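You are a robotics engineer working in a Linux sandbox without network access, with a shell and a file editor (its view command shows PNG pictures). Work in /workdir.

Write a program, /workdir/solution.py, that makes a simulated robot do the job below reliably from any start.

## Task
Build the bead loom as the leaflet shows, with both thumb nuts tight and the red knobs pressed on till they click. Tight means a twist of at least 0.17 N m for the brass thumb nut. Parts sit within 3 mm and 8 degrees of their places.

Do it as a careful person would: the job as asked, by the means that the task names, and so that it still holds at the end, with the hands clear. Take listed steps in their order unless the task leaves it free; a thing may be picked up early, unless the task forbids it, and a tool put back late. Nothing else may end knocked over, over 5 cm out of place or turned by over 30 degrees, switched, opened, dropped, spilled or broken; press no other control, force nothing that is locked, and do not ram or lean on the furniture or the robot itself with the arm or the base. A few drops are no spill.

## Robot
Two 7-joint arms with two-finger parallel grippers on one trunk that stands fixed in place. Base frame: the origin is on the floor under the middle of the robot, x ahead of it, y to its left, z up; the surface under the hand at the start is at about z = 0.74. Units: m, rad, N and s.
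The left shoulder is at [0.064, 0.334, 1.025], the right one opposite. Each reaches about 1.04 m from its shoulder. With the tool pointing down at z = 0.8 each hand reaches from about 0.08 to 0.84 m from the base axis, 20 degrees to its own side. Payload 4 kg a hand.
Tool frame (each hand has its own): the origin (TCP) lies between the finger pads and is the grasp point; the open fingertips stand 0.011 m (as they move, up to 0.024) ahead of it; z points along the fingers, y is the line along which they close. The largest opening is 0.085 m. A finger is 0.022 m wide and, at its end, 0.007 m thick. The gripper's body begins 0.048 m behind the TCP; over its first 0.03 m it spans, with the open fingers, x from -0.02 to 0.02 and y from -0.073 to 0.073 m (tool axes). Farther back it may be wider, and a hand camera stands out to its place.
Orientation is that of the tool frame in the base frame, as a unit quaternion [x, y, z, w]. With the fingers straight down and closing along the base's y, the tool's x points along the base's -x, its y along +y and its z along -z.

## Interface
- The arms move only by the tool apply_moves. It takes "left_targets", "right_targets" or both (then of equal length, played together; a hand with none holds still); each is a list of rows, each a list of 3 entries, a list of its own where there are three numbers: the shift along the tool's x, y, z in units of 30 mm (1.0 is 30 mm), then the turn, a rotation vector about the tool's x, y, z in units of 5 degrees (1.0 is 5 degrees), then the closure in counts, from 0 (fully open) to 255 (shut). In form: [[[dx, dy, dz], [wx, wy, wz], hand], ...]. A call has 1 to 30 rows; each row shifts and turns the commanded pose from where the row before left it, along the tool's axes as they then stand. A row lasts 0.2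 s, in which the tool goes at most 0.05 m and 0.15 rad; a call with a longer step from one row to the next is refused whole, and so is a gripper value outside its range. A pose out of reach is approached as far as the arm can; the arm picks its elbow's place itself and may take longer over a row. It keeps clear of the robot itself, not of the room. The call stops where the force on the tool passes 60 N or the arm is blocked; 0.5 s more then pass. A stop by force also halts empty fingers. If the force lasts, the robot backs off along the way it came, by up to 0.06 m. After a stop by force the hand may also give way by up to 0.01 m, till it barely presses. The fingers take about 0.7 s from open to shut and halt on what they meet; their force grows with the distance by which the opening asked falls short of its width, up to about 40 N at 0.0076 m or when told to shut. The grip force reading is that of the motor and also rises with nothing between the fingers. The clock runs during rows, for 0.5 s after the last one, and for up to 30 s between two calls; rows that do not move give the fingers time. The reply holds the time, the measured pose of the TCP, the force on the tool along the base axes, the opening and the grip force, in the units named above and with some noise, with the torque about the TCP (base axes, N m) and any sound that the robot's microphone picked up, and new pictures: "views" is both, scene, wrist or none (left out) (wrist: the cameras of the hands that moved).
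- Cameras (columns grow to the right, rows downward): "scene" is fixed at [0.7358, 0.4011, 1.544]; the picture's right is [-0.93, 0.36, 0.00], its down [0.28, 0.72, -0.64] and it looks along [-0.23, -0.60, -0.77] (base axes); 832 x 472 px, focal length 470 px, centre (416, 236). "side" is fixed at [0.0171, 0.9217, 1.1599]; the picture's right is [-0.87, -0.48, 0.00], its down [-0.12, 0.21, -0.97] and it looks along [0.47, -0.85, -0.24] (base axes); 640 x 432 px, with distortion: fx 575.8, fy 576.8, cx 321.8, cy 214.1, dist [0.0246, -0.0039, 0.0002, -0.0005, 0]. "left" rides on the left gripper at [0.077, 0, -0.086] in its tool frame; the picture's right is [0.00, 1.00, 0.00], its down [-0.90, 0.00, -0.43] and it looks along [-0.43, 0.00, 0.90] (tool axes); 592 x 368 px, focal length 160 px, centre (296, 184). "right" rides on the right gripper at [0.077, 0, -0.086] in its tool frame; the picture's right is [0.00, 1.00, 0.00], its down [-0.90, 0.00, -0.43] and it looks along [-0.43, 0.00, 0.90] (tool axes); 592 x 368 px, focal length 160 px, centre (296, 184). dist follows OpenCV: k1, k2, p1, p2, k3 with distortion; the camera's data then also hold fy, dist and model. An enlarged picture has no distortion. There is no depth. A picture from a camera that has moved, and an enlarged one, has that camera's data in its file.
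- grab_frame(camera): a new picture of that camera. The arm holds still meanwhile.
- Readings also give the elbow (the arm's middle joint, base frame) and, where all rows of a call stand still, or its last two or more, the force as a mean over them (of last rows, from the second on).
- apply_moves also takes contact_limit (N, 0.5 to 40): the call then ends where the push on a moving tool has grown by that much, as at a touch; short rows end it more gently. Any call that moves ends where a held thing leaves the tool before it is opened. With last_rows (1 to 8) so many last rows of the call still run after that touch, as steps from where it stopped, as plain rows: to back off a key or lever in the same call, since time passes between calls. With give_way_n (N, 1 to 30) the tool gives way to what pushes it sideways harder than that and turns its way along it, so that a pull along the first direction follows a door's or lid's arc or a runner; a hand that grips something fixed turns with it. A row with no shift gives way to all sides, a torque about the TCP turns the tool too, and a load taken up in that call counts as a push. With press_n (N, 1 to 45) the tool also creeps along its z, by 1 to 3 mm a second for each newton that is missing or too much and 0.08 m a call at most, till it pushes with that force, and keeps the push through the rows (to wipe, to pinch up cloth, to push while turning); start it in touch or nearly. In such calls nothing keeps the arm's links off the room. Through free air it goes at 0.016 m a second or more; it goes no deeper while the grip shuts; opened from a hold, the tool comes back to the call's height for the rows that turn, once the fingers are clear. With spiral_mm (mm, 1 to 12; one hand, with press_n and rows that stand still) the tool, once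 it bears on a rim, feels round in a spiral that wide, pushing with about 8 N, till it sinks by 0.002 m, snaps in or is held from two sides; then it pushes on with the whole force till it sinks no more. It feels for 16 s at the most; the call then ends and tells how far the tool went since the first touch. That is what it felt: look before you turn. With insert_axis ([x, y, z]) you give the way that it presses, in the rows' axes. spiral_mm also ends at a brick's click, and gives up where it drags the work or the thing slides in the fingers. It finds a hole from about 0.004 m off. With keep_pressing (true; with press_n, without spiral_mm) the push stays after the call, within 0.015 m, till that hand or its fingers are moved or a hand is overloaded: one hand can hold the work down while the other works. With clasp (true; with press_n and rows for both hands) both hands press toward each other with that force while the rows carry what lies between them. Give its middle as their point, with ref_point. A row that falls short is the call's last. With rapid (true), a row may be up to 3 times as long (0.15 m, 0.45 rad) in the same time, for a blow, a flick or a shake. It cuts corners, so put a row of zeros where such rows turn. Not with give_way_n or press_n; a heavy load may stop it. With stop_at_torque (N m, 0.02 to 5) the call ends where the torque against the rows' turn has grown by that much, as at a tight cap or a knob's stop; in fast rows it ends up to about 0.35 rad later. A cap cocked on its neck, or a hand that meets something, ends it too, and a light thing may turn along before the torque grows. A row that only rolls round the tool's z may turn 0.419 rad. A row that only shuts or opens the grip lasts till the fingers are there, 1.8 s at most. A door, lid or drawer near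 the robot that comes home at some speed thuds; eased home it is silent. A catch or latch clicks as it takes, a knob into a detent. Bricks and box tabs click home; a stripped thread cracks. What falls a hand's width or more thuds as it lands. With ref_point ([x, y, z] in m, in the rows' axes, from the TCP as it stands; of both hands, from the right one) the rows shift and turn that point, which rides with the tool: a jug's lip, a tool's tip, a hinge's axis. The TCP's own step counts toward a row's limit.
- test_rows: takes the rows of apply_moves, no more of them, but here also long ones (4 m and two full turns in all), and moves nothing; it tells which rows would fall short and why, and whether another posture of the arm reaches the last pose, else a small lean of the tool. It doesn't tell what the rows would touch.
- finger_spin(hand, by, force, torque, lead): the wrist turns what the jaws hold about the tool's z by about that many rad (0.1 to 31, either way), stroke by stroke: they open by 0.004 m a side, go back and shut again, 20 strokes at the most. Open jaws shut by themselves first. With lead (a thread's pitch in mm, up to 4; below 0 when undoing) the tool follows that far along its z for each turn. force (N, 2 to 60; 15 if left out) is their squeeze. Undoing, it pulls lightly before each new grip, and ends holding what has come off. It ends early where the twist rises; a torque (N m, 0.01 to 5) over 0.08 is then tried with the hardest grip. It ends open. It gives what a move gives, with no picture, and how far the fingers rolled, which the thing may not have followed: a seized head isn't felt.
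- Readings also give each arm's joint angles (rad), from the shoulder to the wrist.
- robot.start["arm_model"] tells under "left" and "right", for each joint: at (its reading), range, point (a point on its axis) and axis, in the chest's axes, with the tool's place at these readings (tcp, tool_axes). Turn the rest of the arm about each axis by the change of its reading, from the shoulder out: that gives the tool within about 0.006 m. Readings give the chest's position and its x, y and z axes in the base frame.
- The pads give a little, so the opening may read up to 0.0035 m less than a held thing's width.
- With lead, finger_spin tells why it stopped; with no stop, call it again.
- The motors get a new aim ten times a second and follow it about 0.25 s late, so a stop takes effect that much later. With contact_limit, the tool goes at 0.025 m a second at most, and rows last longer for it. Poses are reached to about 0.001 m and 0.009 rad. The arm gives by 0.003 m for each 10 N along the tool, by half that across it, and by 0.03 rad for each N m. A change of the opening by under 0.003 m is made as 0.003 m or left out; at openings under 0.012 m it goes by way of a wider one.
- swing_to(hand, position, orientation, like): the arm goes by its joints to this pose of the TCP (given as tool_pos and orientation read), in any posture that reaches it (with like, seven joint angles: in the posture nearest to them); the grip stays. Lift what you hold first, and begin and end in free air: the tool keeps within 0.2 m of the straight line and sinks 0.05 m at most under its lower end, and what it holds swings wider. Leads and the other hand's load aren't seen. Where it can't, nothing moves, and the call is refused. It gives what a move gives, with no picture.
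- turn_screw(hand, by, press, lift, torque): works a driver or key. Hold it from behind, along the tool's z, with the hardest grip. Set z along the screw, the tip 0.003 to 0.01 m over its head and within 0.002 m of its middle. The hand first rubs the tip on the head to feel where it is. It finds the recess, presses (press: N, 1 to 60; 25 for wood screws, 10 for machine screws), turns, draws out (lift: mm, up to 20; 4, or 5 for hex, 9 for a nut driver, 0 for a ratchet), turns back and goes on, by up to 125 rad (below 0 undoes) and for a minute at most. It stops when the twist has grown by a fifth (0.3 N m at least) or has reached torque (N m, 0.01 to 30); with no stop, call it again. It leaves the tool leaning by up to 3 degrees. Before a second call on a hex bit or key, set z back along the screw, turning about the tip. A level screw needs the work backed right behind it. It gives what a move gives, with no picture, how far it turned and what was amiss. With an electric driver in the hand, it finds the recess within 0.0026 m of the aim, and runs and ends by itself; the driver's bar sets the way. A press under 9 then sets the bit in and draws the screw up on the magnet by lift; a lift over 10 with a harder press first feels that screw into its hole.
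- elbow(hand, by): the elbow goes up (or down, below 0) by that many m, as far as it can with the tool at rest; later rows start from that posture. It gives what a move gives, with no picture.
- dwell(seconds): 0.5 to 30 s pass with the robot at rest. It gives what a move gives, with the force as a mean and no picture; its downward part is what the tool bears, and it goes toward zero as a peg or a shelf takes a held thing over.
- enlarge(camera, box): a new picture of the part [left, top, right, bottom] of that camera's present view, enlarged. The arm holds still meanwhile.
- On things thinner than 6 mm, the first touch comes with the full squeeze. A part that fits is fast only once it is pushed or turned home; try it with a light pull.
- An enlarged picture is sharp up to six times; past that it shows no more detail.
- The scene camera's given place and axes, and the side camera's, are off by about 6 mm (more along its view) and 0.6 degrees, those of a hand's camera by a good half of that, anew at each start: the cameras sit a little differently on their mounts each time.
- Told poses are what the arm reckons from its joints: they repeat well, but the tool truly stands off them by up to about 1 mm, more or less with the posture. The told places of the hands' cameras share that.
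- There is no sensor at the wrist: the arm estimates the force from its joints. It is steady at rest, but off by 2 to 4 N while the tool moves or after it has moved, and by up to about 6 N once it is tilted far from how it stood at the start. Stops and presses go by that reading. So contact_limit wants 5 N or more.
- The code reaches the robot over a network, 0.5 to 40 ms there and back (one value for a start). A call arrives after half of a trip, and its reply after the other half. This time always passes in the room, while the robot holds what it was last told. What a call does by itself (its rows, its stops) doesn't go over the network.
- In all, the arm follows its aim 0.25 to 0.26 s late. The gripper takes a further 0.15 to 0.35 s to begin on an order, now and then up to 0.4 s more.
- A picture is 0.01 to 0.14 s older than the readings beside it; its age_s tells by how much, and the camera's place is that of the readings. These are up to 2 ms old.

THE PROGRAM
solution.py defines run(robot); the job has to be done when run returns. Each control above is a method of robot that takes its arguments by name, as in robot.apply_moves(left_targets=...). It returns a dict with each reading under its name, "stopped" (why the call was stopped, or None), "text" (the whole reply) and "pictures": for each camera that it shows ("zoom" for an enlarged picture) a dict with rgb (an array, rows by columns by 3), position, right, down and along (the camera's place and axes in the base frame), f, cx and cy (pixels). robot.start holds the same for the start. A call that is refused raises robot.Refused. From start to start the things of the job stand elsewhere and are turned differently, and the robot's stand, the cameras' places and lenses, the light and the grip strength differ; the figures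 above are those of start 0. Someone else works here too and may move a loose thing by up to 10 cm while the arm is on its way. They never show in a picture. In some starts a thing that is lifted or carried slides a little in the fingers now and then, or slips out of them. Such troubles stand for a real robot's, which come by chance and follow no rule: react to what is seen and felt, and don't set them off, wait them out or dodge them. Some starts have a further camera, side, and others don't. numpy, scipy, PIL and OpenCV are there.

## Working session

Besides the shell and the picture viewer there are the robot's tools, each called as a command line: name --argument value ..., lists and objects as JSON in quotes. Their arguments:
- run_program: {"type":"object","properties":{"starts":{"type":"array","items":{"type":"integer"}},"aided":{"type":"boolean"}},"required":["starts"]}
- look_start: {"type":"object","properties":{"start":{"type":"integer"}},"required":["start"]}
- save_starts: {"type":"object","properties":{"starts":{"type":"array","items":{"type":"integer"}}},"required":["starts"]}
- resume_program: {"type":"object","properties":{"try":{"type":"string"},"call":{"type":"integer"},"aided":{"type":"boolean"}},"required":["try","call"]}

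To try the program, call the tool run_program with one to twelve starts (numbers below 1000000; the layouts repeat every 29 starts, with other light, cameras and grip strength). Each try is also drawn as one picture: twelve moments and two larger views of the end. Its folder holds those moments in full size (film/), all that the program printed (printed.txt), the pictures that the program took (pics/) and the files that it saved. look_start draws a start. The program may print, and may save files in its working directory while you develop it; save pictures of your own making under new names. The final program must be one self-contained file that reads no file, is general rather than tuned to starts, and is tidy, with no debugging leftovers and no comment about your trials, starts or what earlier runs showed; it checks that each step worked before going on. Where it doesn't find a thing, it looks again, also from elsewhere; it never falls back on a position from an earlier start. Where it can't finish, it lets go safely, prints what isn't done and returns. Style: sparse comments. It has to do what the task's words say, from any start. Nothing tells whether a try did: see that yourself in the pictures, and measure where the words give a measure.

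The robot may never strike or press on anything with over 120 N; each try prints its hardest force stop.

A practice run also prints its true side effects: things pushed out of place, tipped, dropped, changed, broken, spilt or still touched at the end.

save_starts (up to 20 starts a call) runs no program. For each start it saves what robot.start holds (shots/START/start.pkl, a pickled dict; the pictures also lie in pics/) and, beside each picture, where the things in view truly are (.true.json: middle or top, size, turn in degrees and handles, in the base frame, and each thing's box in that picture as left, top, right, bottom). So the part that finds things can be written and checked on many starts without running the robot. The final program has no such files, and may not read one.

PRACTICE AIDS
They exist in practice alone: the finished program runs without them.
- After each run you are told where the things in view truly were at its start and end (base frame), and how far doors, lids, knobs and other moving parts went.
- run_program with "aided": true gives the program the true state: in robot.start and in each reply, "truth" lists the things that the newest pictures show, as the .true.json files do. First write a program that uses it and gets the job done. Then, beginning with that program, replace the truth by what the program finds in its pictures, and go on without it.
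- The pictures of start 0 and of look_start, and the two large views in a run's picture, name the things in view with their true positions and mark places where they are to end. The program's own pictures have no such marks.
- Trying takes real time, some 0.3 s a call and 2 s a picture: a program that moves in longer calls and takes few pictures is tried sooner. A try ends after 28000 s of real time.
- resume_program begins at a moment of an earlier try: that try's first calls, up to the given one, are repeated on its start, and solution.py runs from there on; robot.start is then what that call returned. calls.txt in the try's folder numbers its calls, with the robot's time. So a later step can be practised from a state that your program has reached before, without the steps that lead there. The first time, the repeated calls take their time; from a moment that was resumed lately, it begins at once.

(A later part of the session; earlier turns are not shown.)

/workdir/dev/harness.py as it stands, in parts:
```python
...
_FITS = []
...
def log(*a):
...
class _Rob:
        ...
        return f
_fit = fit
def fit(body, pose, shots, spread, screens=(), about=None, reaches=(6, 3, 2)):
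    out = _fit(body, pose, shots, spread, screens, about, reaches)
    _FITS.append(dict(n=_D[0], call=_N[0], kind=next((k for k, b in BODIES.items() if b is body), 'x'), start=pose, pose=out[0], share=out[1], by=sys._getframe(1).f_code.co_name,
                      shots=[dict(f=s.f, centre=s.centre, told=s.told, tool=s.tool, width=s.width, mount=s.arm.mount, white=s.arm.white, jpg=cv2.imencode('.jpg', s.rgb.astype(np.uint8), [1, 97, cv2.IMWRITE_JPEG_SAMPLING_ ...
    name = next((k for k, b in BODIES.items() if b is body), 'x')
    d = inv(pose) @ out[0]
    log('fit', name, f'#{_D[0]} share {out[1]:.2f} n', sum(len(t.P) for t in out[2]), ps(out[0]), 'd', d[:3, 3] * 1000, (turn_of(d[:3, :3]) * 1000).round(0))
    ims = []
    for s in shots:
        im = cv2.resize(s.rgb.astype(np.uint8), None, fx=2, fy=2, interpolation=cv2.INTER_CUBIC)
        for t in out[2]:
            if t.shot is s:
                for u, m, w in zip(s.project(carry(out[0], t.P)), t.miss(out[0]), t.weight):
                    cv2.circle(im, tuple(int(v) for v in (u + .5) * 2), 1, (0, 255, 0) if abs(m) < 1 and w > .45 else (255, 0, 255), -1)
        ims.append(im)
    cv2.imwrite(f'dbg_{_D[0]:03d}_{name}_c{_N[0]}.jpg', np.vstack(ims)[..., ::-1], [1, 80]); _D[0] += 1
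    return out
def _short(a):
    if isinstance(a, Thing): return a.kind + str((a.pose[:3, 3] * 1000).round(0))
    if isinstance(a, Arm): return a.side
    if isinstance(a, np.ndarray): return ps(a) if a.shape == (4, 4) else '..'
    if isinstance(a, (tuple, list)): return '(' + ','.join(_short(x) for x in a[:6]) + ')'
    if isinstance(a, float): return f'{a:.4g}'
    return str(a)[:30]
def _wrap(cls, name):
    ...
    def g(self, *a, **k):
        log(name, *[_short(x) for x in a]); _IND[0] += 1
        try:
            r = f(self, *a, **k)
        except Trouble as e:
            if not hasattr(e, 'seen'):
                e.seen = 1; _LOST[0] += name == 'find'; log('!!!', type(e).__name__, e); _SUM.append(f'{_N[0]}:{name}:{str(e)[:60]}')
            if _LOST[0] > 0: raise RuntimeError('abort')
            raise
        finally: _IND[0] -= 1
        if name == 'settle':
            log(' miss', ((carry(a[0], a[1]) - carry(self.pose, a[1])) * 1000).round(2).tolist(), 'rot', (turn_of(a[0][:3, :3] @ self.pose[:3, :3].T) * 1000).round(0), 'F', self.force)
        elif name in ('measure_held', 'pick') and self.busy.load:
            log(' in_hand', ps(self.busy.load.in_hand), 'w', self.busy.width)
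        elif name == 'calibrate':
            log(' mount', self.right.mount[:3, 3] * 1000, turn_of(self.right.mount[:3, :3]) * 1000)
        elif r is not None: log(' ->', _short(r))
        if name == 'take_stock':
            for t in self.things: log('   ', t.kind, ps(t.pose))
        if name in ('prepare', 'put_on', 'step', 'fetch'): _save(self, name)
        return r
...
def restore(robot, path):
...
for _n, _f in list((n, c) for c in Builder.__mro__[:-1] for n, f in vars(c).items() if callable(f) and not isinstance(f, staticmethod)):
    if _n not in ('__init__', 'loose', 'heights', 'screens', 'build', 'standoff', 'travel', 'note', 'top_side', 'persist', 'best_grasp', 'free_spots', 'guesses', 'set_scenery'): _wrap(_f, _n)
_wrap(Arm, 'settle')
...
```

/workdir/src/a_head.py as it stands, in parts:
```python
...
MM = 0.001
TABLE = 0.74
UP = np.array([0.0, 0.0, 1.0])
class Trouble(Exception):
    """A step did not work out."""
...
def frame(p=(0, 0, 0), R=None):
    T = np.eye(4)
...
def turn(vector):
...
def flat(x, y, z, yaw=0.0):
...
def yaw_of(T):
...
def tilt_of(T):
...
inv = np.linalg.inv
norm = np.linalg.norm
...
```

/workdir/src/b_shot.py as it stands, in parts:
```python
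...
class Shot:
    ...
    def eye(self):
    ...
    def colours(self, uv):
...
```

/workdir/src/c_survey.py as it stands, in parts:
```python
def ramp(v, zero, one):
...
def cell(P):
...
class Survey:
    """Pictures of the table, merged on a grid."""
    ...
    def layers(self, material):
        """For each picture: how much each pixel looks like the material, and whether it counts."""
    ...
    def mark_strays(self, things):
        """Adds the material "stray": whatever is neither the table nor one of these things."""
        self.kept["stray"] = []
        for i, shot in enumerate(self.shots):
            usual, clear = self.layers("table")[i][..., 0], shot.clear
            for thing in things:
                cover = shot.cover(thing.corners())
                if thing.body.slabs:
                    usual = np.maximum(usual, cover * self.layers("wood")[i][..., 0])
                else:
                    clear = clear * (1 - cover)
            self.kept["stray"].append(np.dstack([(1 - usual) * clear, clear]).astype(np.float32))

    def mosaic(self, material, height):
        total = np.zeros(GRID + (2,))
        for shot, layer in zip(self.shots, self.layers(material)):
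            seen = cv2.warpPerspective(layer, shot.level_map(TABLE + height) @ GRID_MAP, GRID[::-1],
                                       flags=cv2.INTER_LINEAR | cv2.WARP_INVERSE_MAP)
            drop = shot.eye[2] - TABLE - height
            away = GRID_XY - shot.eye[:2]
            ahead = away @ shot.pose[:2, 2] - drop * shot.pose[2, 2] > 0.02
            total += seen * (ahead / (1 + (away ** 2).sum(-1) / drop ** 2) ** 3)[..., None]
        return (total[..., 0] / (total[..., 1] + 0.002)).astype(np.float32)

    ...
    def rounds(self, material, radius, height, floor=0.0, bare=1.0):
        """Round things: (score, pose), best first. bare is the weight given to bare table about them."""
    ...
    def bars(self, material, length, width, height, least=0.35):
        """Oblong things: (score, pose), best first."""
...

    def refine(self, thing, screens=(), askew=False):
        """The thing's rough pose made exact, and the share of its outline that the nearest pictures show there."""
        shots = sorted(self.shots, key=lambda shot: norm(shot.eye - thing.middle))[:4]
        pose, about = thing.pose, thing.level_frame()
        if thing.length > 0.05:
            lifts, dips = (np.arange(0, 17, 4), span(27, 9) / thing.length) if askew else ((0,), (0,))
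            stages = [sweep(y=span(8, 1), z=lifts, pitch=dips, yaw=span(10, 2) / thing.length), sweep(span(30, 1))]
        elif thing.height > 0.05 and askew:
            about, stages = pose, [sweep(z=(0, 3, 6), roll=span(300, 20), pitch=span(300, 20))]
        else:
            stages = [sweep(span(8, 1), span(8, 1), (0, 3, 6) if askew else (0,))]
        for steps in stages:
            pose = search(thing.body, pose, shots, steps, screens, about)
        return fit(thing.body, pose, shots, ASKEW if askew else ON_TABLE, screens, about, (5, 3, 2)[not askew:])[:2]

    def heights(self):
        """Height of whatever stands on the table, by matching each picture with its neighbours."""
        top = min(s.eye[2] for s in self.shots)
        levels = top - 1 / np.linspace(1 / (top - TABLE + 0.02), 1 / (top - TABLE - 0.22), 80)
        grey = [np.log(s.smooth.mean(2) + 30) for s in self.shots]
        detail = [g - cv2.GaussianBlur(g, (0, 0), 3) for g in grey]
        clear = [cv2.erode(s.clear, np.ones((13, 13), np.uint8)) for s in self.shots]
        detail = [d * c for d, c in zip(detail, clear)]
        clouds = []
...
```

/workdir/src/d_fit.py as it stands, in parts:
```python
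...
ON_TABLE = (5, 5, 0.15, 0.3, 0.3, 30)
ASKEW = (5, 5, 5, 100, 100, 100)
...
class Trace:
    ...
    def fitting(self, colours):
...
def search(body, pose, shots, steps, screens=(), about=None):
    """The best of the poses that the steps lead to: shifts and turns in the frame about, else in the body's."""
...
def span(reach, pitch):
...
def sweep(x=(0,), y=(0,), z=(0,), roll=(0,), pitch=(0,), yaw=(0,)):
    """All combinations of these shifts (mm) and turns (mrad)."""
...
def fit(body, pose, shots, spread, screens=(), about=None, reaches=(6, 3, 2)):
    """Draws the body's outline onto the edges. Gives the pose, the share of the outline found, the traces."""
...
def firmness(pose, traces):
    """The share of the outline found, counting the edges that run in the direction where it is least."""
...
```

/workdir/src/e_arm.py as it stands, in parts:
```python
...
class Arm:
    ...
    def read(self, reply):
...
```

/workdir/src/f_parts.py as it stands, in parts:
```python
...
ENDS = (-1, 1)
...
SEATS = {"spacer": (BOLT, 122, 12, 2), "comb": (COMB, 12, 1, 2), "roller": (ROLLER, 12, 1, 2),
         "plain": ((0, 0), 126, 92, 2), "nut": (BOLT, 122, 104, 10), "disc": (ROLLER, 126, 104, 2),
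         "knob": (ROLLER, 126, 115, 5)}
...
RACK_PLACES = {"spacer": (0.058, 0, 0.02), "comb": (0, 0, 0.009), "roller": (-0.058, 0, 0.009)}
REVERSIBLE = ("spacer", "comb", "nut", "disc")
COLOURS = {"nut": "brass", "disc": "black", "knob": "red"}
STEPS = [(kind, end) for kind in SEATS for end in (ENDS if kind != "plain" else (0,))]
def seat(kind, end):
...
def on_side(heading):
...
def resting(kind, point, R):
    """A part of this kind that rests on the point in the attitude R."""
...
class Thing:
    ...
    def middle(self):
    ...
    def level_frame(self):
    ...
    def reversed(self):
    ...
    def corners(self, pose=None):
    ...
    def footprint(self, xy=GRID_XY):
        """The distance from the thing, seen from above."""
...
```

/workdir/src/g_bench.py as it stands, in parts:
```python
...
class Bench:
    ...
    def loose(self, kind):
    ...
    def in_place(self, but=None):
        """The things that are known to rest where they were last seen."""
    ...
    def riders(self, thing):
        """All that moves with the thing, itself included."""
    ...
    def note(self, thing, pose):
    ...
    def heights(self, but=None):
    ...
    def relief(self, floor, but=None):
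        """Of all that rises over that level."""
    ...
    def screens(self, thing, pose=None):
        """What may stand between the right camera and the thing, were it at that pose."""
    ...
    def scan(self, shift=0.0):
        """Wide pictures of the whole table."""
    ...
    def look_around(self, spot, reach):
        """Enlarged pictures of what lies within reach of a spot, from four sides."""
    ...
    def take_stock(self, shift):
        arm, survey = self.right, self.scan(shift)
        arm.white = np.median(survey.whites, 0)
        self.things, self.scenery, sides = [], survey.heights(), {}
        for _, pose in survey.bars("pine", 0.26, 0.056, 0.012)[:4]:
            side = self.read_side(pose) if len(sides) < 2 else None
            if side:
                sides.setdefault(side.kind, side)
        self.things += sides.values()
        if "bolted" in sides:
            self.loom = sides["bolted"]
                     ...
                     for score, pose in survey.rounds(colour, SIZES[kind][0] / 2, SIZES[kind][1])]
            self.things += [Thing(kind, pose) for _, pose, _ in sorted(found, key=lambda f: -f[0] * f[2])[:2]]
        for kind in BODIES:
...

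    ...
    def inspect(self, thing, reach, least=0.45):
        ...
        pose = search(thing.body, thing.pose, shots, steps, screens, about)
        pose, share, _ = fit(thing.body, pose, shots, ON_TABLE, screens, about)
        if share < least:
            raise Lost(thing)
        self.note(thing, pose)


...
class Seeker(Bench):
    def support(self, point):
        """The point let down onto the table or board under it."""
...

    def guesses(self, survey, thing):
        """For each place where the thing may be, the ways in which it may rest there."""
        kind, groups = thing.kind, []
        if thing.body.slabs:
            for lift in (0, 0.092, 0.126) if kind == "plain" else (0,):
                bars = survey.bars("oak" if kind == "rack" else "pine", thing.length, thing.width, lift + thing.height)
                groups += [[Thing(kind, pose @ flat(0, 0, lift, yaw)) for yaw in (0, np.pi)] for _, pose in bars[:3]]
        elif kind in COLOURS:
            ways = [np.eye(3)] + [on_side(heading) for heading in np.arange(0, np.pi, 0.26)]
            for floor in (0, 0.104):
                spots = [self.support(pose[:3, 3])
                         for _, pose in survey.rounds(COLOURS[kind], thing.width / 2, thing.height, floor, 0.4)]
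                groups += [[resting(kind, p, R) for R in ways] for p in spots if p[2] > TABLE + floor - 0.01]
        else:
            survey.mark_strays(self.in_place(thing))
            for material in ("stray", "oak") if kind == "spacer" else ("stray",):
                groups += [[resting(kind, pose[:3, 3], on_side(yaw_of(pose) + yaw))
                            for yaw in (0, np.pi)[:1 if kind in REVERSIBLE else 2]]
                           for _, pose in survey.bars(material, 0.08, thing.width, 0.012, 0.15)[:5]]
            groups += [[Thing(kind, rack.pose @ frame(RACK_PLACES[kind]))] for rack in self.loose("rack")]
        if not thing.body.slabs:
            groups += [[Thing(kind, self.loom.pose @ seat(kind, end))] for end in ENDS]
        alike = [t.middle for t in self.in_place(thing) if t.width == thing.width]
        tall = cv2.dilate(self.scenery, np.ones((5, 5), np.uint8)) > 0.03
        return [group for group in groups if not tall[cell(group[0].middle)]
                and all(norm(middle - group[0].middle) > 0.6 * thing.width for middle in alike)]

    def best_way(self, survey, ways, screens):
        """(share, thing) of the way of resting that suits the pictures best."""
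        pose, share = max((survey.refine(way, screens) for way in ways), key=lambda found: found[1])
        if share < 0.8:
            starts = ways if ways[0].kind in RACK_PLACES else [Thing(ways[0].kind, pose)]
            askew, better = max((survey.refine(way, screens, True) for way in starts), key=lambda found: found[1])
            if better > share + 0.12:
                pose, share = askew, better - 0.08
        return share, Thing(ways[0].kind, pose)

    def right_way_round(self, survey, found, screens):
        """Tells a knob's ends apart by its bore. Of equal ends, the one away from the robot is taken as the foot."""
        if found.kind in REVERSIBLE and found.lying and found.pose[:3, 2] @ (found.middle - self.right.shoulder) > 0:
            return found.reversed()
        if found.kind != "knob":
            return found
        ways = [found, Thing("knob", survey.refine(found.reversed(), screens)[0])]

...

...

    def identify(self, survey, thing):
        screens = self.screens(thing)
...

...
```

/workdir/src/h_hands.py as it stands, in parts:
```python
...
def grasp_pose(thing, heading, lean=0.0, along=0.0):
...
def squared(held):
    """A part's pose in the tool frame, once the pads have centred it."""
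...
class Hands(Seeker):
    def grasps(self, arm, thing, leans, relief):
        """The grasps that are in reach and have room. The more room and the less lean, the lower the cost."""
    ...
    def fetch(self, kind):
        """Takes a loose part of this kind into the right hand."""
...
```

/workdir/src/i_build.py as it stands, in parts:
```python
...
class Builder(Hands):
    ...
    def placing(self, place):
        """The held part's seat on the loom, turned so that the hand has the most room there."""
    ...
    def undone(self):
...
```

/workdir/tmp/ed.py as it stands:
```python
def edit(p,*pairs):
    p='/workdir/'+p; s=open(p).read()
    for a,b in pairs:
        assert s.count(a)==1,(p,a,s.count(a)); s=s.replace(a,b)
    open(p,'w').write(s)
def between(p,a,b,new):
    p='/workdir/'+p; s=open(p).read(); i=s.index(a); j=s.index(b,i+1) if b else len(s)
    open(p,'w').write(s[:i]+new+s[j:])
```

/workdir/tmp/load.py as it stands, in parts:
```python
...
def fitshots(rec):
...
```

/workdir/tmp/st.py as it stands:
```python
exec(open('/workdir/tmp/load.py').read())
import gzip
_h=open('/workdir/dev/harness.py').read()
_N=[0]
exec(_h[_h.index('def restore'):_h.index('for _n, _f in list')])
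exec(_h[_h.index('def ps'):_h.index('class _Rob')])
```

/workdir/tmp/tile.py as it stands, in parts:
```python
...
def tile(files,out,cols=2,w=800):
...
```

View /workdir/tmp/a.jpg

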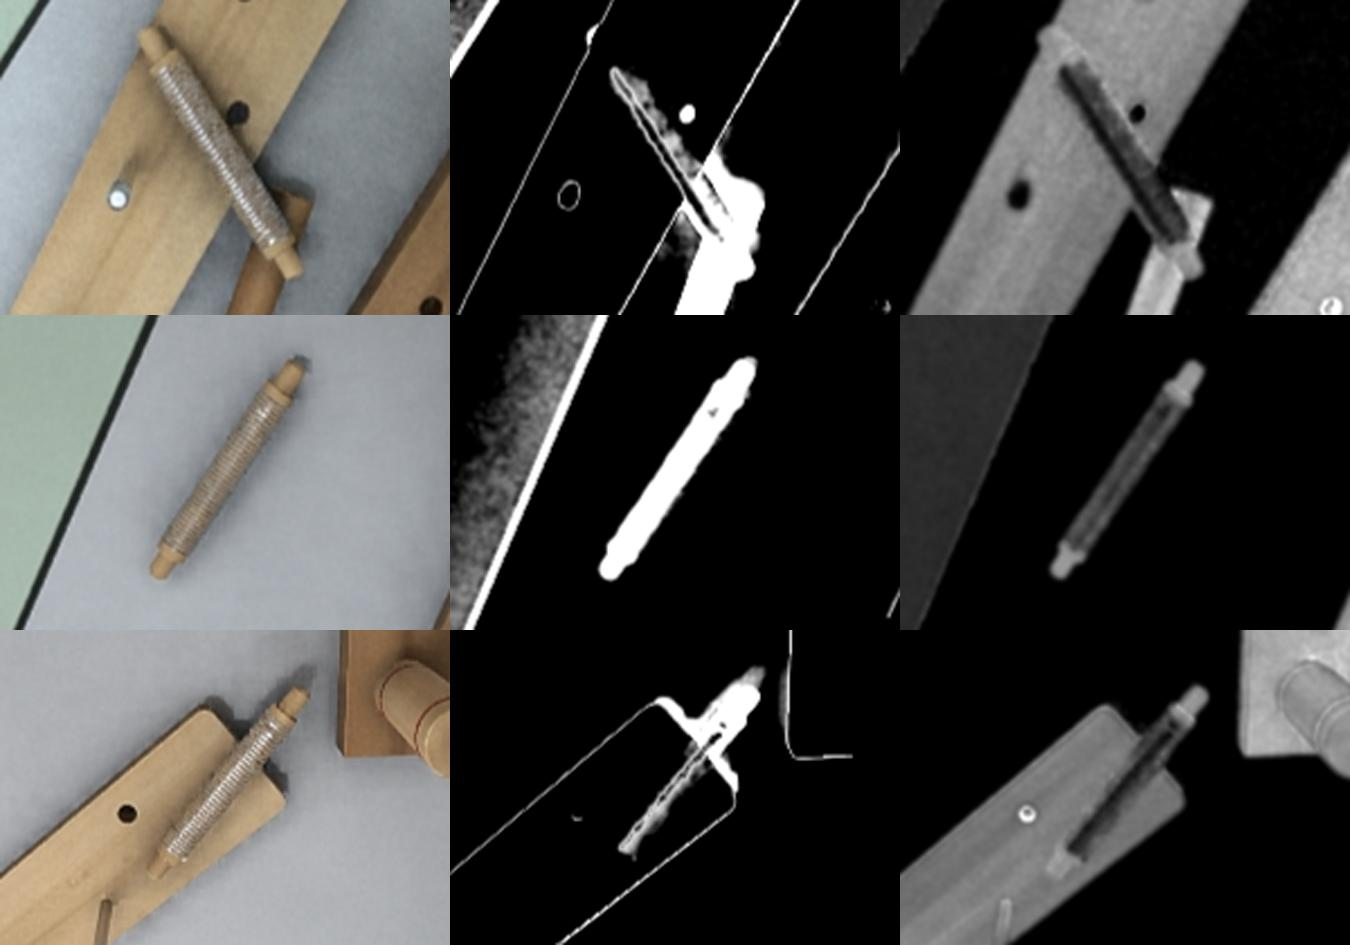

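```bash
cd /workdir && cat > /tmp/e3.py <<'E'
exec(open('/workdir/tmp/ed.py').read())
between('src/c_survey.py','        for i, shot in enumerate(self.shots):\n            usual','    def mosaic','''        for shot, table in zip(self.shots, self.layers("table")):
            usual, clear = table[..., 0].copy(), shot.clear
            tone = np.log((shot.smooth[..., 0] + 4) / (shot.smooth[..., 2] + 4))
            for thing in things:
                cover = shot.cover(thing.corners()) > 0
                if thing.body.slabs and cover.any():
                    usual[cover] = ramp(np.abs(tone[cover] - np.median(tone[cover])), 0.16, 0.06)
                else:
                    clear = clear * ~cover
            self.kept["stray"].append(np.dstack([(1 - usual) * clear, clear]).astype(np.float32))

''')
between('src/c_survey.py','    def refine(self','    def heights(self)','''    def refine(self, thing, screens=(), askew=False):
        """(merit, pose): the thing's rough pose made exact, and how well the nearest pictures bear it out."""
        shots = sorted(self.shots, key=lambda shot: norm(shot.eye - thing.middle))[:4]
        pose, about = thing.pose, thing.level_frame()
        if thing.length > 0.05:
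            lifts, dips = (np.arange(-8, 13, 4), span(27, 9) / thing.length) if askew else ((0,), (0,))
            stages = [sweep(y=span(8, 1), z=lifts, pitch=dips, yaw=span(10, 2) / thing.length), sweep(span(30, 1))]
        elif thing.height > 0.05 and askew:
            about, stages = pose, [sweep(z=(0, 3, 6), roll=span(300, 20), pitch=span(300, 20))]
        else:
            stages = [sweep(span(8, 1), span(8, 1), (0, 3, 6) if askew else (0,))]
        if askew and thing.body.slabs:
            stages.append(sweep(y=span(4, 1), z=span(6, 2), roll=span(360, 40)))
        for steps in stages:
            pose = search(thing.body, pose, shots, steps, screens, about)
        pose, _, traces = fit(thing.body, pose, shots, ASKEW if askew else ON_TABLE, screens, about, (5, 3, 2)[not askew:])
        if not traces:
            return 0.0, pose
        colour = np.concatenate([t.fitting(t.shot.colours(t.uv - 2.5 * t.normal)) for t in traces]).mean()
        return firmness(pose, traces) * min(1, sum(t.in_view for t in traces) / 2.4) * min(1, 0.4 + colour), pose

''')
edit('src/g_bench.py',('''for _, pose, _ in sorted(found, key=lambda f: -f[0] * f[2])[:2]]''','''for _, _, pose in sorted(found, key=lambda f: -f[0] * f[1])[:2]]'''),
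('''        pose, share, _ = fit(thing.body, pose, shots, ON_TABLE, screens, about)
        if share < least:
''','''        pose, share, traces = fit(thing.body, pose, shots, ON_TABLE, screens, about)
        if share < least or (thing.length > 0.05 and firmness(pose, traces) < 0.22):
'''))
between('src/g_bench.py','    def guesses(self','    def right_way_round','''    def guesses(self, survey, thing):
        """For each place where the thing may be, the ways in which it may rest there."""
        kind, groups = thing.kind, []
        if thing.body.slabs:
            free = thing in self.loose("plain")
            for lift in (0, 0.092, 0.126) if free else (thing.pose[2, 3] - TABLE,):
                for _, pose in survey.bars("oak" if kind == "rack" else "pine", thing.length, thing.width,
                                           lift + thing.height, 0.25)[:3]:
                    ways = [Thing(kind, pose @ flat(0, 0, lift, yaw)) for yaw in (0, np.pi)]
                    groups.append(ways if free else [max(ways, key=lambda way: way.pose[:, 0] @ thing.pose[:, 0])])
        elif kind in COLOURS:
            ways = [np.eye(3)] + [on_side(heading) for heading in np.arange(0, np.pi, 0.26)]
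            for floor in (0, 0.104):
                spots = [self.support(pose[:3, 3])
                         for _, pose in survey.rounds(COLOURS[kind], thing.width / 2, thing.height, floor, 0.4)]
                groups += [[resting(kind, p, R) for R in ways] for p in spots if p[2] > TABLE + floor - 0.01]
        else:
            survey.mark_strays(self.in_place(thing))
            groups += [[resting(kind, self.support(pose[:3, 3]), on_side(yaw_of(pose) + yaw))
                        for yaw in (0, np.pi)[:1 if kind in REVERSIBLE else 2]]
                       for _, pose in survey.bars("stray", 0.08, thing.width, 0.014, 0.15)[:5]]
            groups += [[Thing(kind, rack.pose @ frame(RACK_PLACES[kind]))] for rack in self.loose("rack")]
            if kind == "spacer":
                groups += [[Thing(kind, frame(self.support(pose[:3, 3])))]
                           for _, pose in survey.rounds("oak", thing.width / 2, thing.height, bare=0)[:3]]
        if not thing.body.slabs:
            groups += [[Thing(kind, self.loom.pose @ seat(kind, end) @ frame(UP * lift * MM))
                        for lift in range(0, SEATS[kind][3], 2)] for end in ENDS]
        alike = [t.middle for t in self.in_place(thing) if t.width == thing.width]
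        tall = cv2.dilate(self.scenery, np.ones((5, 5), np.uint8)) > 0.03
        return [group for group in groups if not tall[cell(group[0].middle)]
                and all(norm(middle - group[0].middle) > 0.6 * thing.width for middle in alike)]

    def best_way(self, survey, thing, ways):
        """(merit, way) of the way of resting that suits the pictures best."""
        def best(starts, askew):
            return max((survey.refine(way, self.screens(thing, way.pose), askew) for way in starts), key=lambda f: f[0])

        merit, pose = best(ways, False)
        if merit < 0.62 and len(self.riders(thing)) == 1:
            better, askew = best([Thing(thing.kind, pose)] if thing.kind in COLOURS else ways, True)
            if better > merit + 0.15:
                merit, pose = better - 0.08, askew
        return merit, Thing(thing.kind, pose)

''')
edit('src/g_bench.py',('survey.refine(found.reversed(), screens)[0])]','survey.refine(found.reversed(), screens)[1])]'))
between('src/g_bench.py','    def identify(self',None,'''    def leads(self, survey, thing):
        """The two most promising guesses, each with its best way first. Far ones count less."""
        leads = []
        for ways in self.guesses(survey, thing):
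            merit, way = self.best_way(survey, thing, ways)
            if merit > 0.2:
                leads.append((merit / (0.3 + max(0.1, norm((way.middle - thing.middle)[:2]))), [way] + ways))
        return [ways for _, ways in sorted(leads, key=lambda lead: -lead[0])[:2]]

    def identify(self, survey, thing):
        for ways in self.leads(survey, thing):
            close = self.look_around(ways[0].middle, max(thing.length, thing.height) / 2 + 0.02)
            merit, found = self.best_way(close, thing, ways)
            if merit > 0.38:
                self.note(thing, self.right_way_round(close, found, self.screens(thing)).pose)
                return True
        return False

    def find(self, thing, shift=0.0):
        """Looks for a thing round its last place, then all over the table."""
        thing.lost = True
        if not thing.body.slabs:
            thing.seat, thing.rack, thing.done = None, None, False
        spot = np.append(thing.middle[:2] + shift, TABLE)
        if not (self.identify(self.look_around(spot, 0.17), thing) or self.identify(self.scan(shift), thing)):
            raise Trouble(f"the {thing.name} was not found")
        thing.lost = False
        self.scenery[thing.footprint() < 0.008] = 0
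        if thing.kind in RACK_PLACES and thing.upright:
            thing.rack = next((rack for rack in self.loose("rack") if rack.footprint(thing.pose[:2, 3]) < 0), None)
        for kind, end in STEPS:
            off = inv(self.loom.pose @ seat(kind, end)) @ thing.pose
            square = tilt_of(off) < 0.1 and (end or abs(yaw_of(off)) < 0.02)
            if kind == thing.kind and square and norm(off[:2, 3]) < 2.5 * MM and off[2, 3] < (SEATS[kind][3] + 1) * MM:
                thing.seat = seat(kind, end)

    def find_lost(self, shift):
        """Boards first, since they carry the rest."""
        for thing in sorted(self.things, key=lambda t: not t.body.slabs):
            if thing.lost:
                self.find(thing, shift)


''')
E
python3 /tmp/e3.py; cat > tmp/ident.py <<'E'
exec(open('tmp/st.py').read())
for r in map(int,sys.argv[1:]):
    for D in pickle.load(open(f'runs/025_start{r}/drops.pkl','rb'))[:-1]:
        b=restore(None,f'runs/025_start{r}/state_{D["call"]:04d}_drop.pkl')
        th=Thing(D['kind'],D['at']); th.lost=True; b.things.append(th)
        S=fitshots(D); sv=Survey(S,b.right.white); t0=time.time(); sc=b.screens(th)
        L=sorted([b.best_way(sv,th,w) for w in b.guesses(sv,th)],key=lambda f:-f[0])
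        f=b.right_way_round(sv,L[0][1],sc)
        tr=min([t for t in D['truth'] if th.kind in t['name'] and ('knob' in t['name'])==(th.kind=='knob')],key=lambda t:norm(t['centre'][:2]-th.middle[:2]))
        print(r,th.kind,'true',tr['centre'],tr['tilt'],'err',((f.middle-tr['centre'])*1000).round(0),'tilt',round(np.degrees(tilt_of(f.pose))),*['%.2f'%l[0] for l in L[:4]],len(L),round(time.time()-t0),'s',flush=True)
E
python3 tmp/ident.py 2 5 > tmp/o1.txt & python3 tmp/ident.py 7 8 > tmp/o2.txt; wait; cat tmp/o1.txt tmp/o2.txt
```

```text
2 knob true [0.793, -0.472, 0.75] 180 err [0. 0. 7.] tilt 178 0.73 0.35 0.15 0.14 7 5 s
2 spacer true [0.497, 0.034, 0.749] 90 err [0. 1. 1.] tilt 90 0.74 0.72 0.70 0.31 11 6 s
2 comb true [0.532, 0.068, 0.762] 94 err [-0.  1. -2.] tilt 90 0.41 0.28 0.28 0.28 8 13 s
2 roller true [0.482, -0.041, 0.812] 0 err [ 0. -0. -0.] tilt 0 0.84 0.35 0.34 0.09 8 21 s
2 disc true [0.737, 0.07, 0.744] 0 err [1. 0. 1.] tilt 0 0.79 0.38 0.35 0.34 10 6 s
2 nut true [0.464, -0.191, 0.745] 0 err [1. 0. 1.] tilt 0 0.71 0.00 0.00 3 1 s
2 knob true [0.667, -0.017, 0.75] 0 err [-0.  0. -0.] tilt 0 0.85 0.06 0.00 3 1 s
5 knob true [0.512, -0.339, 0.75] 0 err [-1.  1. -0.] tilt 0 0.82 0.03 0.00 3 1 s
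5 spacer true [0.554, -0.171, 0.749] 90 err [-2. -0. -0.] tilt 90 0.78 0.78 0.77 0.28 11 4 s
5 comb true [0.512, 0.053, 0.747] 90 err [-1.  0.  1.] tilt 90 0.74 0.67 0.27 0.11 8 11 s
5 disc true [0.657, -0.123, 0.744] 180 err [-1. -0.  0.] tilt 0 0.81 0.40 0.36 0.34 10 7 s
5 knob true [0.428, -0.04, 0.75] 0 err [  82. -298.   -0.] tilt 0 0.94 0.86 0.75 0.33 6 3 s
7 knob true [0.408, 0.07, 0.753] 90 err [-2.  1.  0.] tilt 90 0.79 0.00 0.00 3 1 s
7 spacer true [0.703, -0.322, 0.749] 90 err [0. 1. 0.] tilt 90 0.72 0.72 0.68 0.30 11 7 s
7 comb true [0.533, -0.303, 0.759] 90 err [-2. -3.  1.] tilt 90 0.54 0.33 0.29 0.25 8 12 s
7 roller true [0.572, -0.375, 0.812] 0 err [ 1.  0. -0.] tilt 0 0.83 0.35 0.30 0.28 8 25 s
7 disc true [0.434, -0.035, 0.77] 0 err [ 22. -24. -26.] tilt 0 0.85 0.21 0.13 0.11 10 5 s
7 nut true [0.422, -0.435, 0.745] 0 err [ 25. -39.   0.] tilt 0 0.82 0.08 0.08 3 2 s
7 knob true [0.674, -0.44, 0.75] 0 err [-17.  -2.  -0.] tilt 0 0.81 0.00 0.00 3 1 s
8 knob true [0.6, -0.262, 0.753] 90 err [-0. -2.  0.] tilt 90 0.69 0.39 0.36 0.03 5 3 s
8 spacer true [0.745, -0.449, 0.749] 90 err [ 0. -0.  0.] tilt 90 0.75 0.27 0.27 0.13 7 3 s
8 comb true [0.677, -0.491, 0.8] 0 err [-0. -1. -1.] tilt 0 0.70 0.30 0.10 0.00 5 4 s
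8 roller true [0.557, -0.026, 0.812] 0 err [-1. -1. -0.] tilt 0 0.81 0.23 0.05 0.04 8 13 s
8 disc true [0.516, -0.489, 0.744] 0 err [-0. -0.  0.] tilt 0 0.89 0.36 0.25 0.23 10 4 s
8 nut true [0.621, -0.329, 0.745] 180 err [-0. -1.  0.] tilt 0 0.71 0.08 0.06 3 1 s
```

```bash
cd /workdir && cat > /tmp/e4.py <<'E'
exec(open('/workdir/tmp/ed.py').read())
edit('src/g_bench.py',('ways = [np.eye(3)] + [on_side','ways = [np.eye(3), turn((np.pi, 0, 0))] + [on_side'),
('if merit > 0.38:','if merit > (0.48 if thing.kind in COLOURS else 0.36):'),
('''        if found.kind in REVERSIBLE and found.lying and found.pose[:3, 2] @ (found.middle - self.right.shoulder) > 0:
''','''        footward = found.middle - self.right.shoulder if found.lying else -UP
        if found.kind in REVERSIBLE and found.pose[:3, 2] @ footward > 0:
'''))
edit('dev/harness.py',("'best_grasp', 'free_spots', 'guesses', 'set_scenery')","'useful_grasp', 'grasps', 'free_spots', 'guesses', 'set_scenery', 'seated', 'in_place', 'support', 'riders', 'relief', 'landings', 'undone', 'assemble')"),
("    _FITS.append(","    if sys._getframe(1).f_code.co_name == 'refine': return out\n    _FITS.append("),
("            if _LOST[0] > 0: raise","            if _LOST[0] > 1: raise"),
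("        elif r is not None: log","        elif name == 'look_around':\n            cv2.imwrite(f'dbg_{_D[0]:03d}_around_c{_N[0]}.jpg', np.vstack([np.hstack([s.rgb for s in r.shots[i:i + 2]]) for i in (0, 2)])[..., ::-1], [1, 85]); _D[0] += 1\n            _FITS.append(dict(n=_D[0], call=_N[0], kind='x', by='around', shots=_pack(r.shots)))\n        elif name in ('measure_loom', 'scan', 'leads'): pass\n        elif r is not None: log"),
("        if name in ('prepare', 'put_on', 'step', 'fetch')","        if name in ('prepare', 'put_on', 'step', 'fetch', 'take_in')"),
("    if isinstance(a, Thing): return a.kind + str((a.pose[:3, 3] * 1000).round(0))","    if isinstance(a, Thing): return a.kind + str((a.middle * 1000).round(0)) + ('' if a.pose[2, 2] > .999 else str(a.pose[:3, 2].round(2)))"),
)
s=open('/workdir/dev/harness.py').read()
i=s.index('shots=[dict(f=s.f'); j=s.index('for s in shots]',i)+len('for s in shots]')
pk=s[i+6:j]; s=s[:i]+'shots=_pack(shots)'+s[j:]
s=s.replace('_fit = fit\n','def _pack(shots): return '+pk+'\n_fit = fit\n')
open('/workdir/dev/harness.py','w').write(s)
E
python3 /tmp/e4.py; cat > tmp/plan.py <<'E'
exec(open('tmp/st.py').read())
class Dry(Builder):
    def pick(s,arm,thing,g):
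        s.say('%s:%s c%.1f l%.2f'%(arm.side[0],thing.kind[:3],g.cost,g.lean)) if g.cost>4.5 or arm is s.left else 0
        arm.load,thing.in_hand,thing.rack=thing,squared(inv(grasp_pose(thing,*g[1:4]))@thing.pose),None
    def set_down(s,arm,pose):
        s.say('->(%.2f,%.2f)'%tuple(pose[:2,3])); arm.load.pose=pose; arm.load.in_hand=None; arm.load=None
    def find(s,t): pass
    def travel(s,*a): pass
    def inspect(s,*a): s.say('DRAG')
    def say(s,t): print(t,end=' ',flush=True)
    def dry(s):
        for a in (s.right,s.left):
            for k in ('jaws','go','press','lift'): setattr(a,k,lambda *a,**k:True)
        for kind,end in s.undone():
            try:
                s.fetch(kind); t=s.right.load; place=s.placing(seat(kind,end))
            except Trouble as e: s.say(f'!!{e}'); t=s.right.load or s.loose(kind)[0]; place=seat(kind,end)
            t.seat,t.pose,t.in_hand,s.right.load=place,s.loom.pose@place,None,None
Builder=Dry
if __name__=='__main__' and sys.argv[0].endswith('plan.py'):
  for r in sys.argv[1:]:
    b=restore(None,f'runs/{r}/state_*_prepare.pkl'); t0=time.time(); print(r,end=' ')
    for a in (b.left,b.right):
        if not hasattr(a,'most_twist'): a.most_twist=2.4; a.upper=.4208; a.fore=.3144
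    b.dry(); print(round(time.time()-t0),'s')
E
python3 tmp/plan.py 023_start{9,10,28,1,22}; python3 tmp/ident.py 2 | head -1
```

```text
023_start9 r:pla c5.9 l0.00 !!the ratchet disc cannot be picked up 15 s
023_start10 r:pla c5.8 l0.00 l:nut c4.9 l-0.38 ->(0.65,-0.02) 18 s
023_start28 DRAG r:nut c13.4 l0.50 ->(0.71,-0.16) l:dis c2.2 l0.00 ->(0.67,-0.04) l:kno c3.5 l0.25 ->(0.69,-0.08) 23 s
023_start1 r:pla c7.1 l0.00 l:kno c3.6 l0.12 ->(0.55,0.12) 18 s
023_start22 r:pla c7.6 l-0.12 r:kno c13.4 l-0.38 16 s
2 knob true [0.793, -0.472, 0.75] 180 err [0. 0. 0.] tilt 180 0.64 0.35 0.15 0.14 7 5 sTraceback (most recent call last):
  File "/workdir/tmp/ident.py", line 10, in <module>
    print(r,th.kind,'true',tr['centre'],tr['tilt'],'err',((f.middle-tr['centre'])*1000).round(0),'tilt',round(np.degrees(tilt_of(f.pose))),*['%.2f'%l[0] for l in L[:4]],len(L),round(time.time()-t0),'s',flush=True)
    ~~~~~^^^^^^^^^^^^^^^^^^^^^^^^^^^^^^^^^^^^^^^^^^^^^^^^^^^^^^^^^^^^^^^^^^^^^^^^^^^^^^^^^^^^^^^^^^^^^^^^^^^^^^^^^^^^^^^^^^^^^^^^^^^^^^^^^^^^^^^^^^^^^^^^^^^^^^^^^^^^^^^^^^^^^^^^^^^^^^^^^^^^^^^^^^^^^^^^^^^^^^^^^^^^
BrokenPipeError: [Errno 32] Broken pipe
Exception ignored on flushing sys.stdout:
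BrokenPipeError: [Errno 32] Broken pipe
```

```bash
cd /workdir && cat > tmp/hm.py <<'E'
exec(open('tmp/st.py').read())
ims=[]
for r in sys.argv[1:]:
    b=restore(None,f'runs/{r}/state_*_prepare.pkl' if 'state' not in r else 'runs/'+r)
    h=b.heights(); im=cv2.applyColorMap((np.sqrt(h/.27)*255).clip(0,255).astype(np.uint8),cv2.COLORMAP_JET)[...,::-1].copy(); im[h==0]=200; im[(h==0)&b.bare]=255
    ims.append(im[40:320,::-1][::-1])
    print(r,[(t.kind,(t.middle[:2]*1000).round().astype(int).tolist()) for t in b.things if t.kind in COLOURS])
tile(ims,'tmp/a.png',min(2,len(ims)),900)
E
python3 tmp/hm.py 023_start9 023_start22 023_start28 023_start10
```

```text
023_start9 [('nut', [503, -392]), ('nut', [397, -63]), ('disc', [716, 122]), ('disc', [855, -479]), ('knob', [614, -138]), ('knob', [553, -128])]
023_start22 [('nut', [607, 141]), ('nut', [627, -150]), ('disc', [661, -403]), ('disc', [495, 118]), ('knob', [672, 101]), ('knob', [818, -413])]
023_start28 [('nut', [737, -369]), ('nut', [879, -348]), ('disc', [738, -297]), ('disc', [718, 185]), ('knob', [857, -434]), ('knob', [809, 78])]
023_start10 [('nut', [801, 72]), ('nut', [657, -423]), ('disc', [592, -447]), ('disc', [509, -16]), ('knob', [678, -548]), ('knob', [623, 183])]
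```

View /workdir/tmp/a.png

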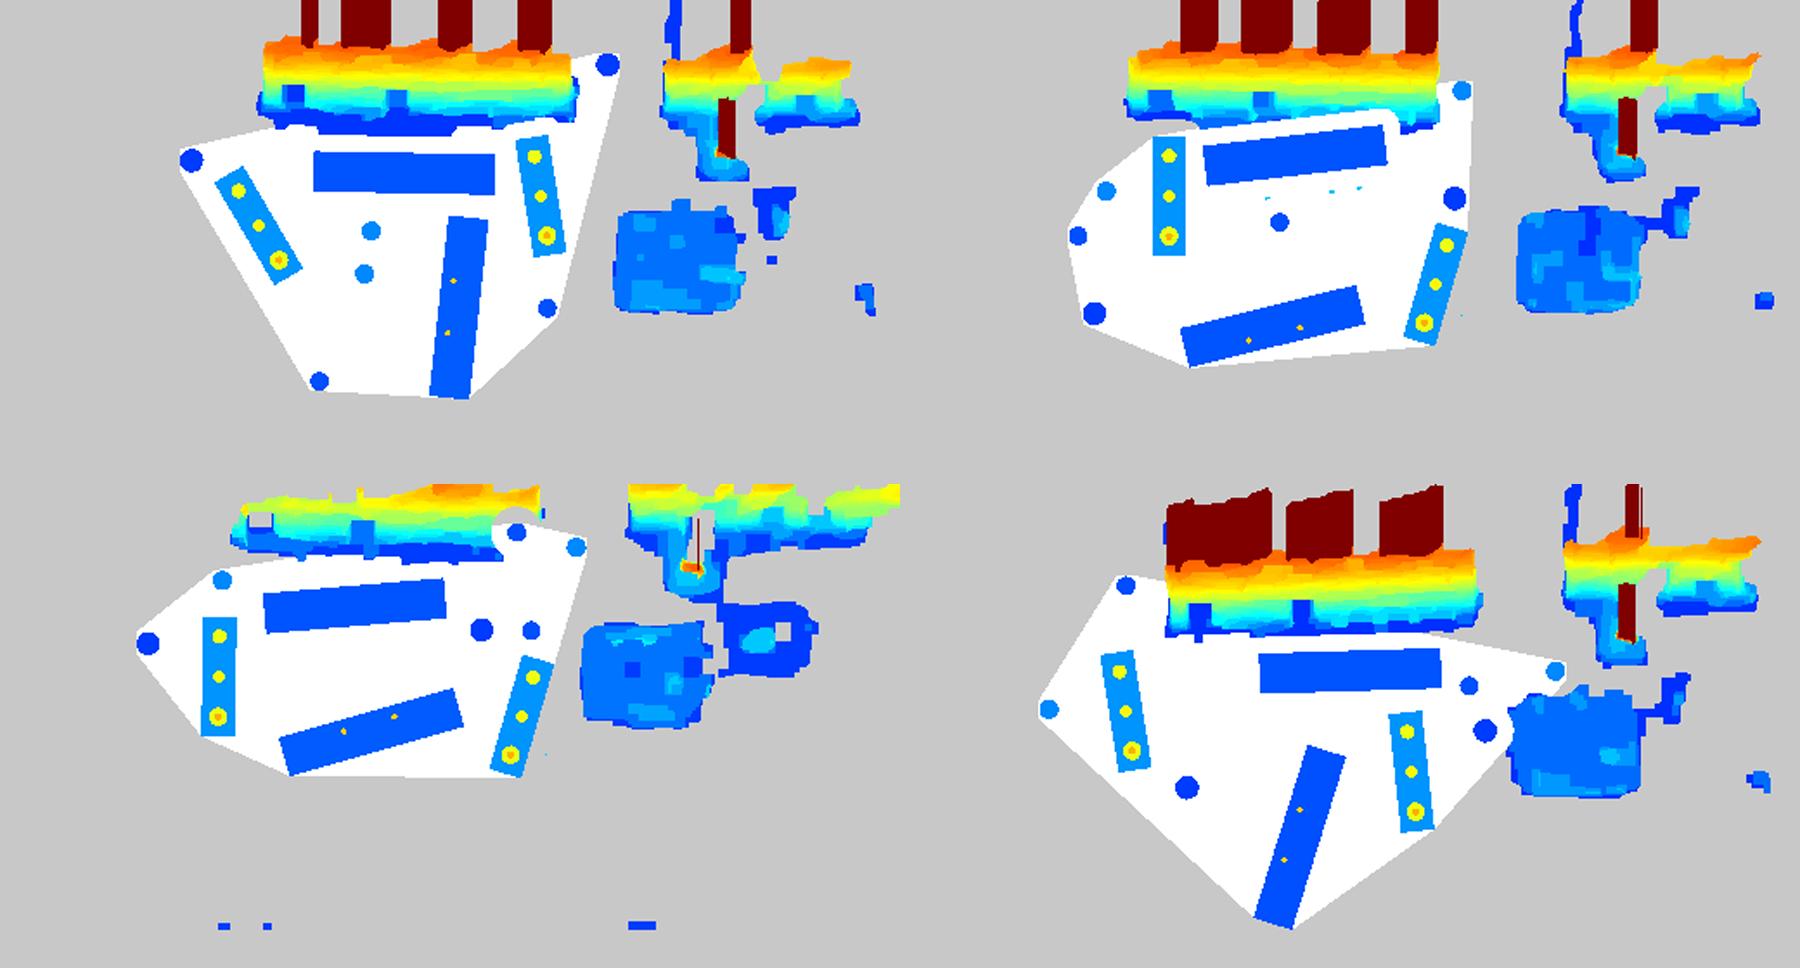

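```bash
cd /workdir && cat > tmp/x1.py <<'E'
exec(open('tmp/st.py').read())
b=restore(None,'runs/023_start9/state_*_prepare.pkl')
for a in (b.left,b.right): a.most_twist=2.4; a.upper=.4208; a.fore=.3144
b.things=[t for t in b.things if t.kind not in RACK_PLACES and t.kind!='plain']
for t in b.loose('disc'):
    R=b.relief(TABLE,t)
    for arm in (b.right,b.left):
        G=sorted(b.grasps(arm,t,span(.75,.125),R)); print(t.middle,arm.side,len(G),[np.round(g,2) for g in G[:3]])
t=b.loose('disc')[1]; i,j=cell(t.middle); print((b.scenery[i-40:i+20:4,j:j+36:2]*1000).round().astype(int)[::-1,::-1])
E
python3 tmp/x1.py; python3 tmp/tile.py tmp/a.jpg 2 800 shots/9/pics/000_scene.png shots/28/pics/000_scene.png $(ls runs/023_start9/pics/*_right.png | sed -n '5p;7p')
```

```text
[0.716 0.122 0.744] right 104 [array([4.1 , 0.7 , 0.38, 0.  , 0.01]), array([4.11, 0.87, 0.38, 0.  , 0.01]), array([4.13, 1.05, 0.38, 0.  , 0.01])]
[0.716 0.122 0.744] left 218 [array([2.29, 0.35, 0.  , 0.  , 0.01]), array([2.33, 0.52, 0.  , 0.  , 0.01]), array([2.38, 0.7 , 0.  , 0.  , 0.01])]
[ 0.855 -0.479  0.744] right 0 []
[ 0.855 -0.479  0.744] left 0 []
[[270   0   0   0   0   0   0   0   0   0   0   0   0   0   0   0   0   0]
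 [270   0   0   0   0   0   0   0   0   0   0   0   0   0   0   0   0   0]
 [143   0   0   0   0   0   0   0   0   0   0   0   0   0   0   0   0   0]
 [143 143 143 143 143 146 140   0   0   0   0   0   0   0   0   0   0   0]
 [132 132 135 135 132 132 120   0   0   0   0   0   0   0   0   0   0   0]
 [120 120 120 120 120 123 120   0   0   0   0   0   0   0   0   0   0   0]
 [106 106 106 106 106 106  99   9   9   0   0   0   0   0   0   0   0   0]
 [ 87  87  87  87  87  91  78   9   9   0   0   0   0   0   0   0   0   0]
 [ 60  60  69  69  69  69  50  33  15   0   0   0   0   0   0   0   0   0]
 [ 50  50  50  50  44  44  33  15   0   0   0   0   0   0   0   0   0   0]
 [ 33  39  33  33  27  27  21  15   0   0   0   0   0   0   0   0   0   0]
 [ 27  15  15  15  15  15  15  15   0   0   0   0   0   0   0   0   0   0]
 [  0   0   9   9   9   9  27  15   0   0   0   0   0   0   0   0   0   0]
 [  0   0   0   0   0   0   0   0   0   0   0   0   0   0   0   0   0   0]
 [  0   0   0   0   0   0   0   0   0   0   0   0   0   0   0   0   0   0]]
```

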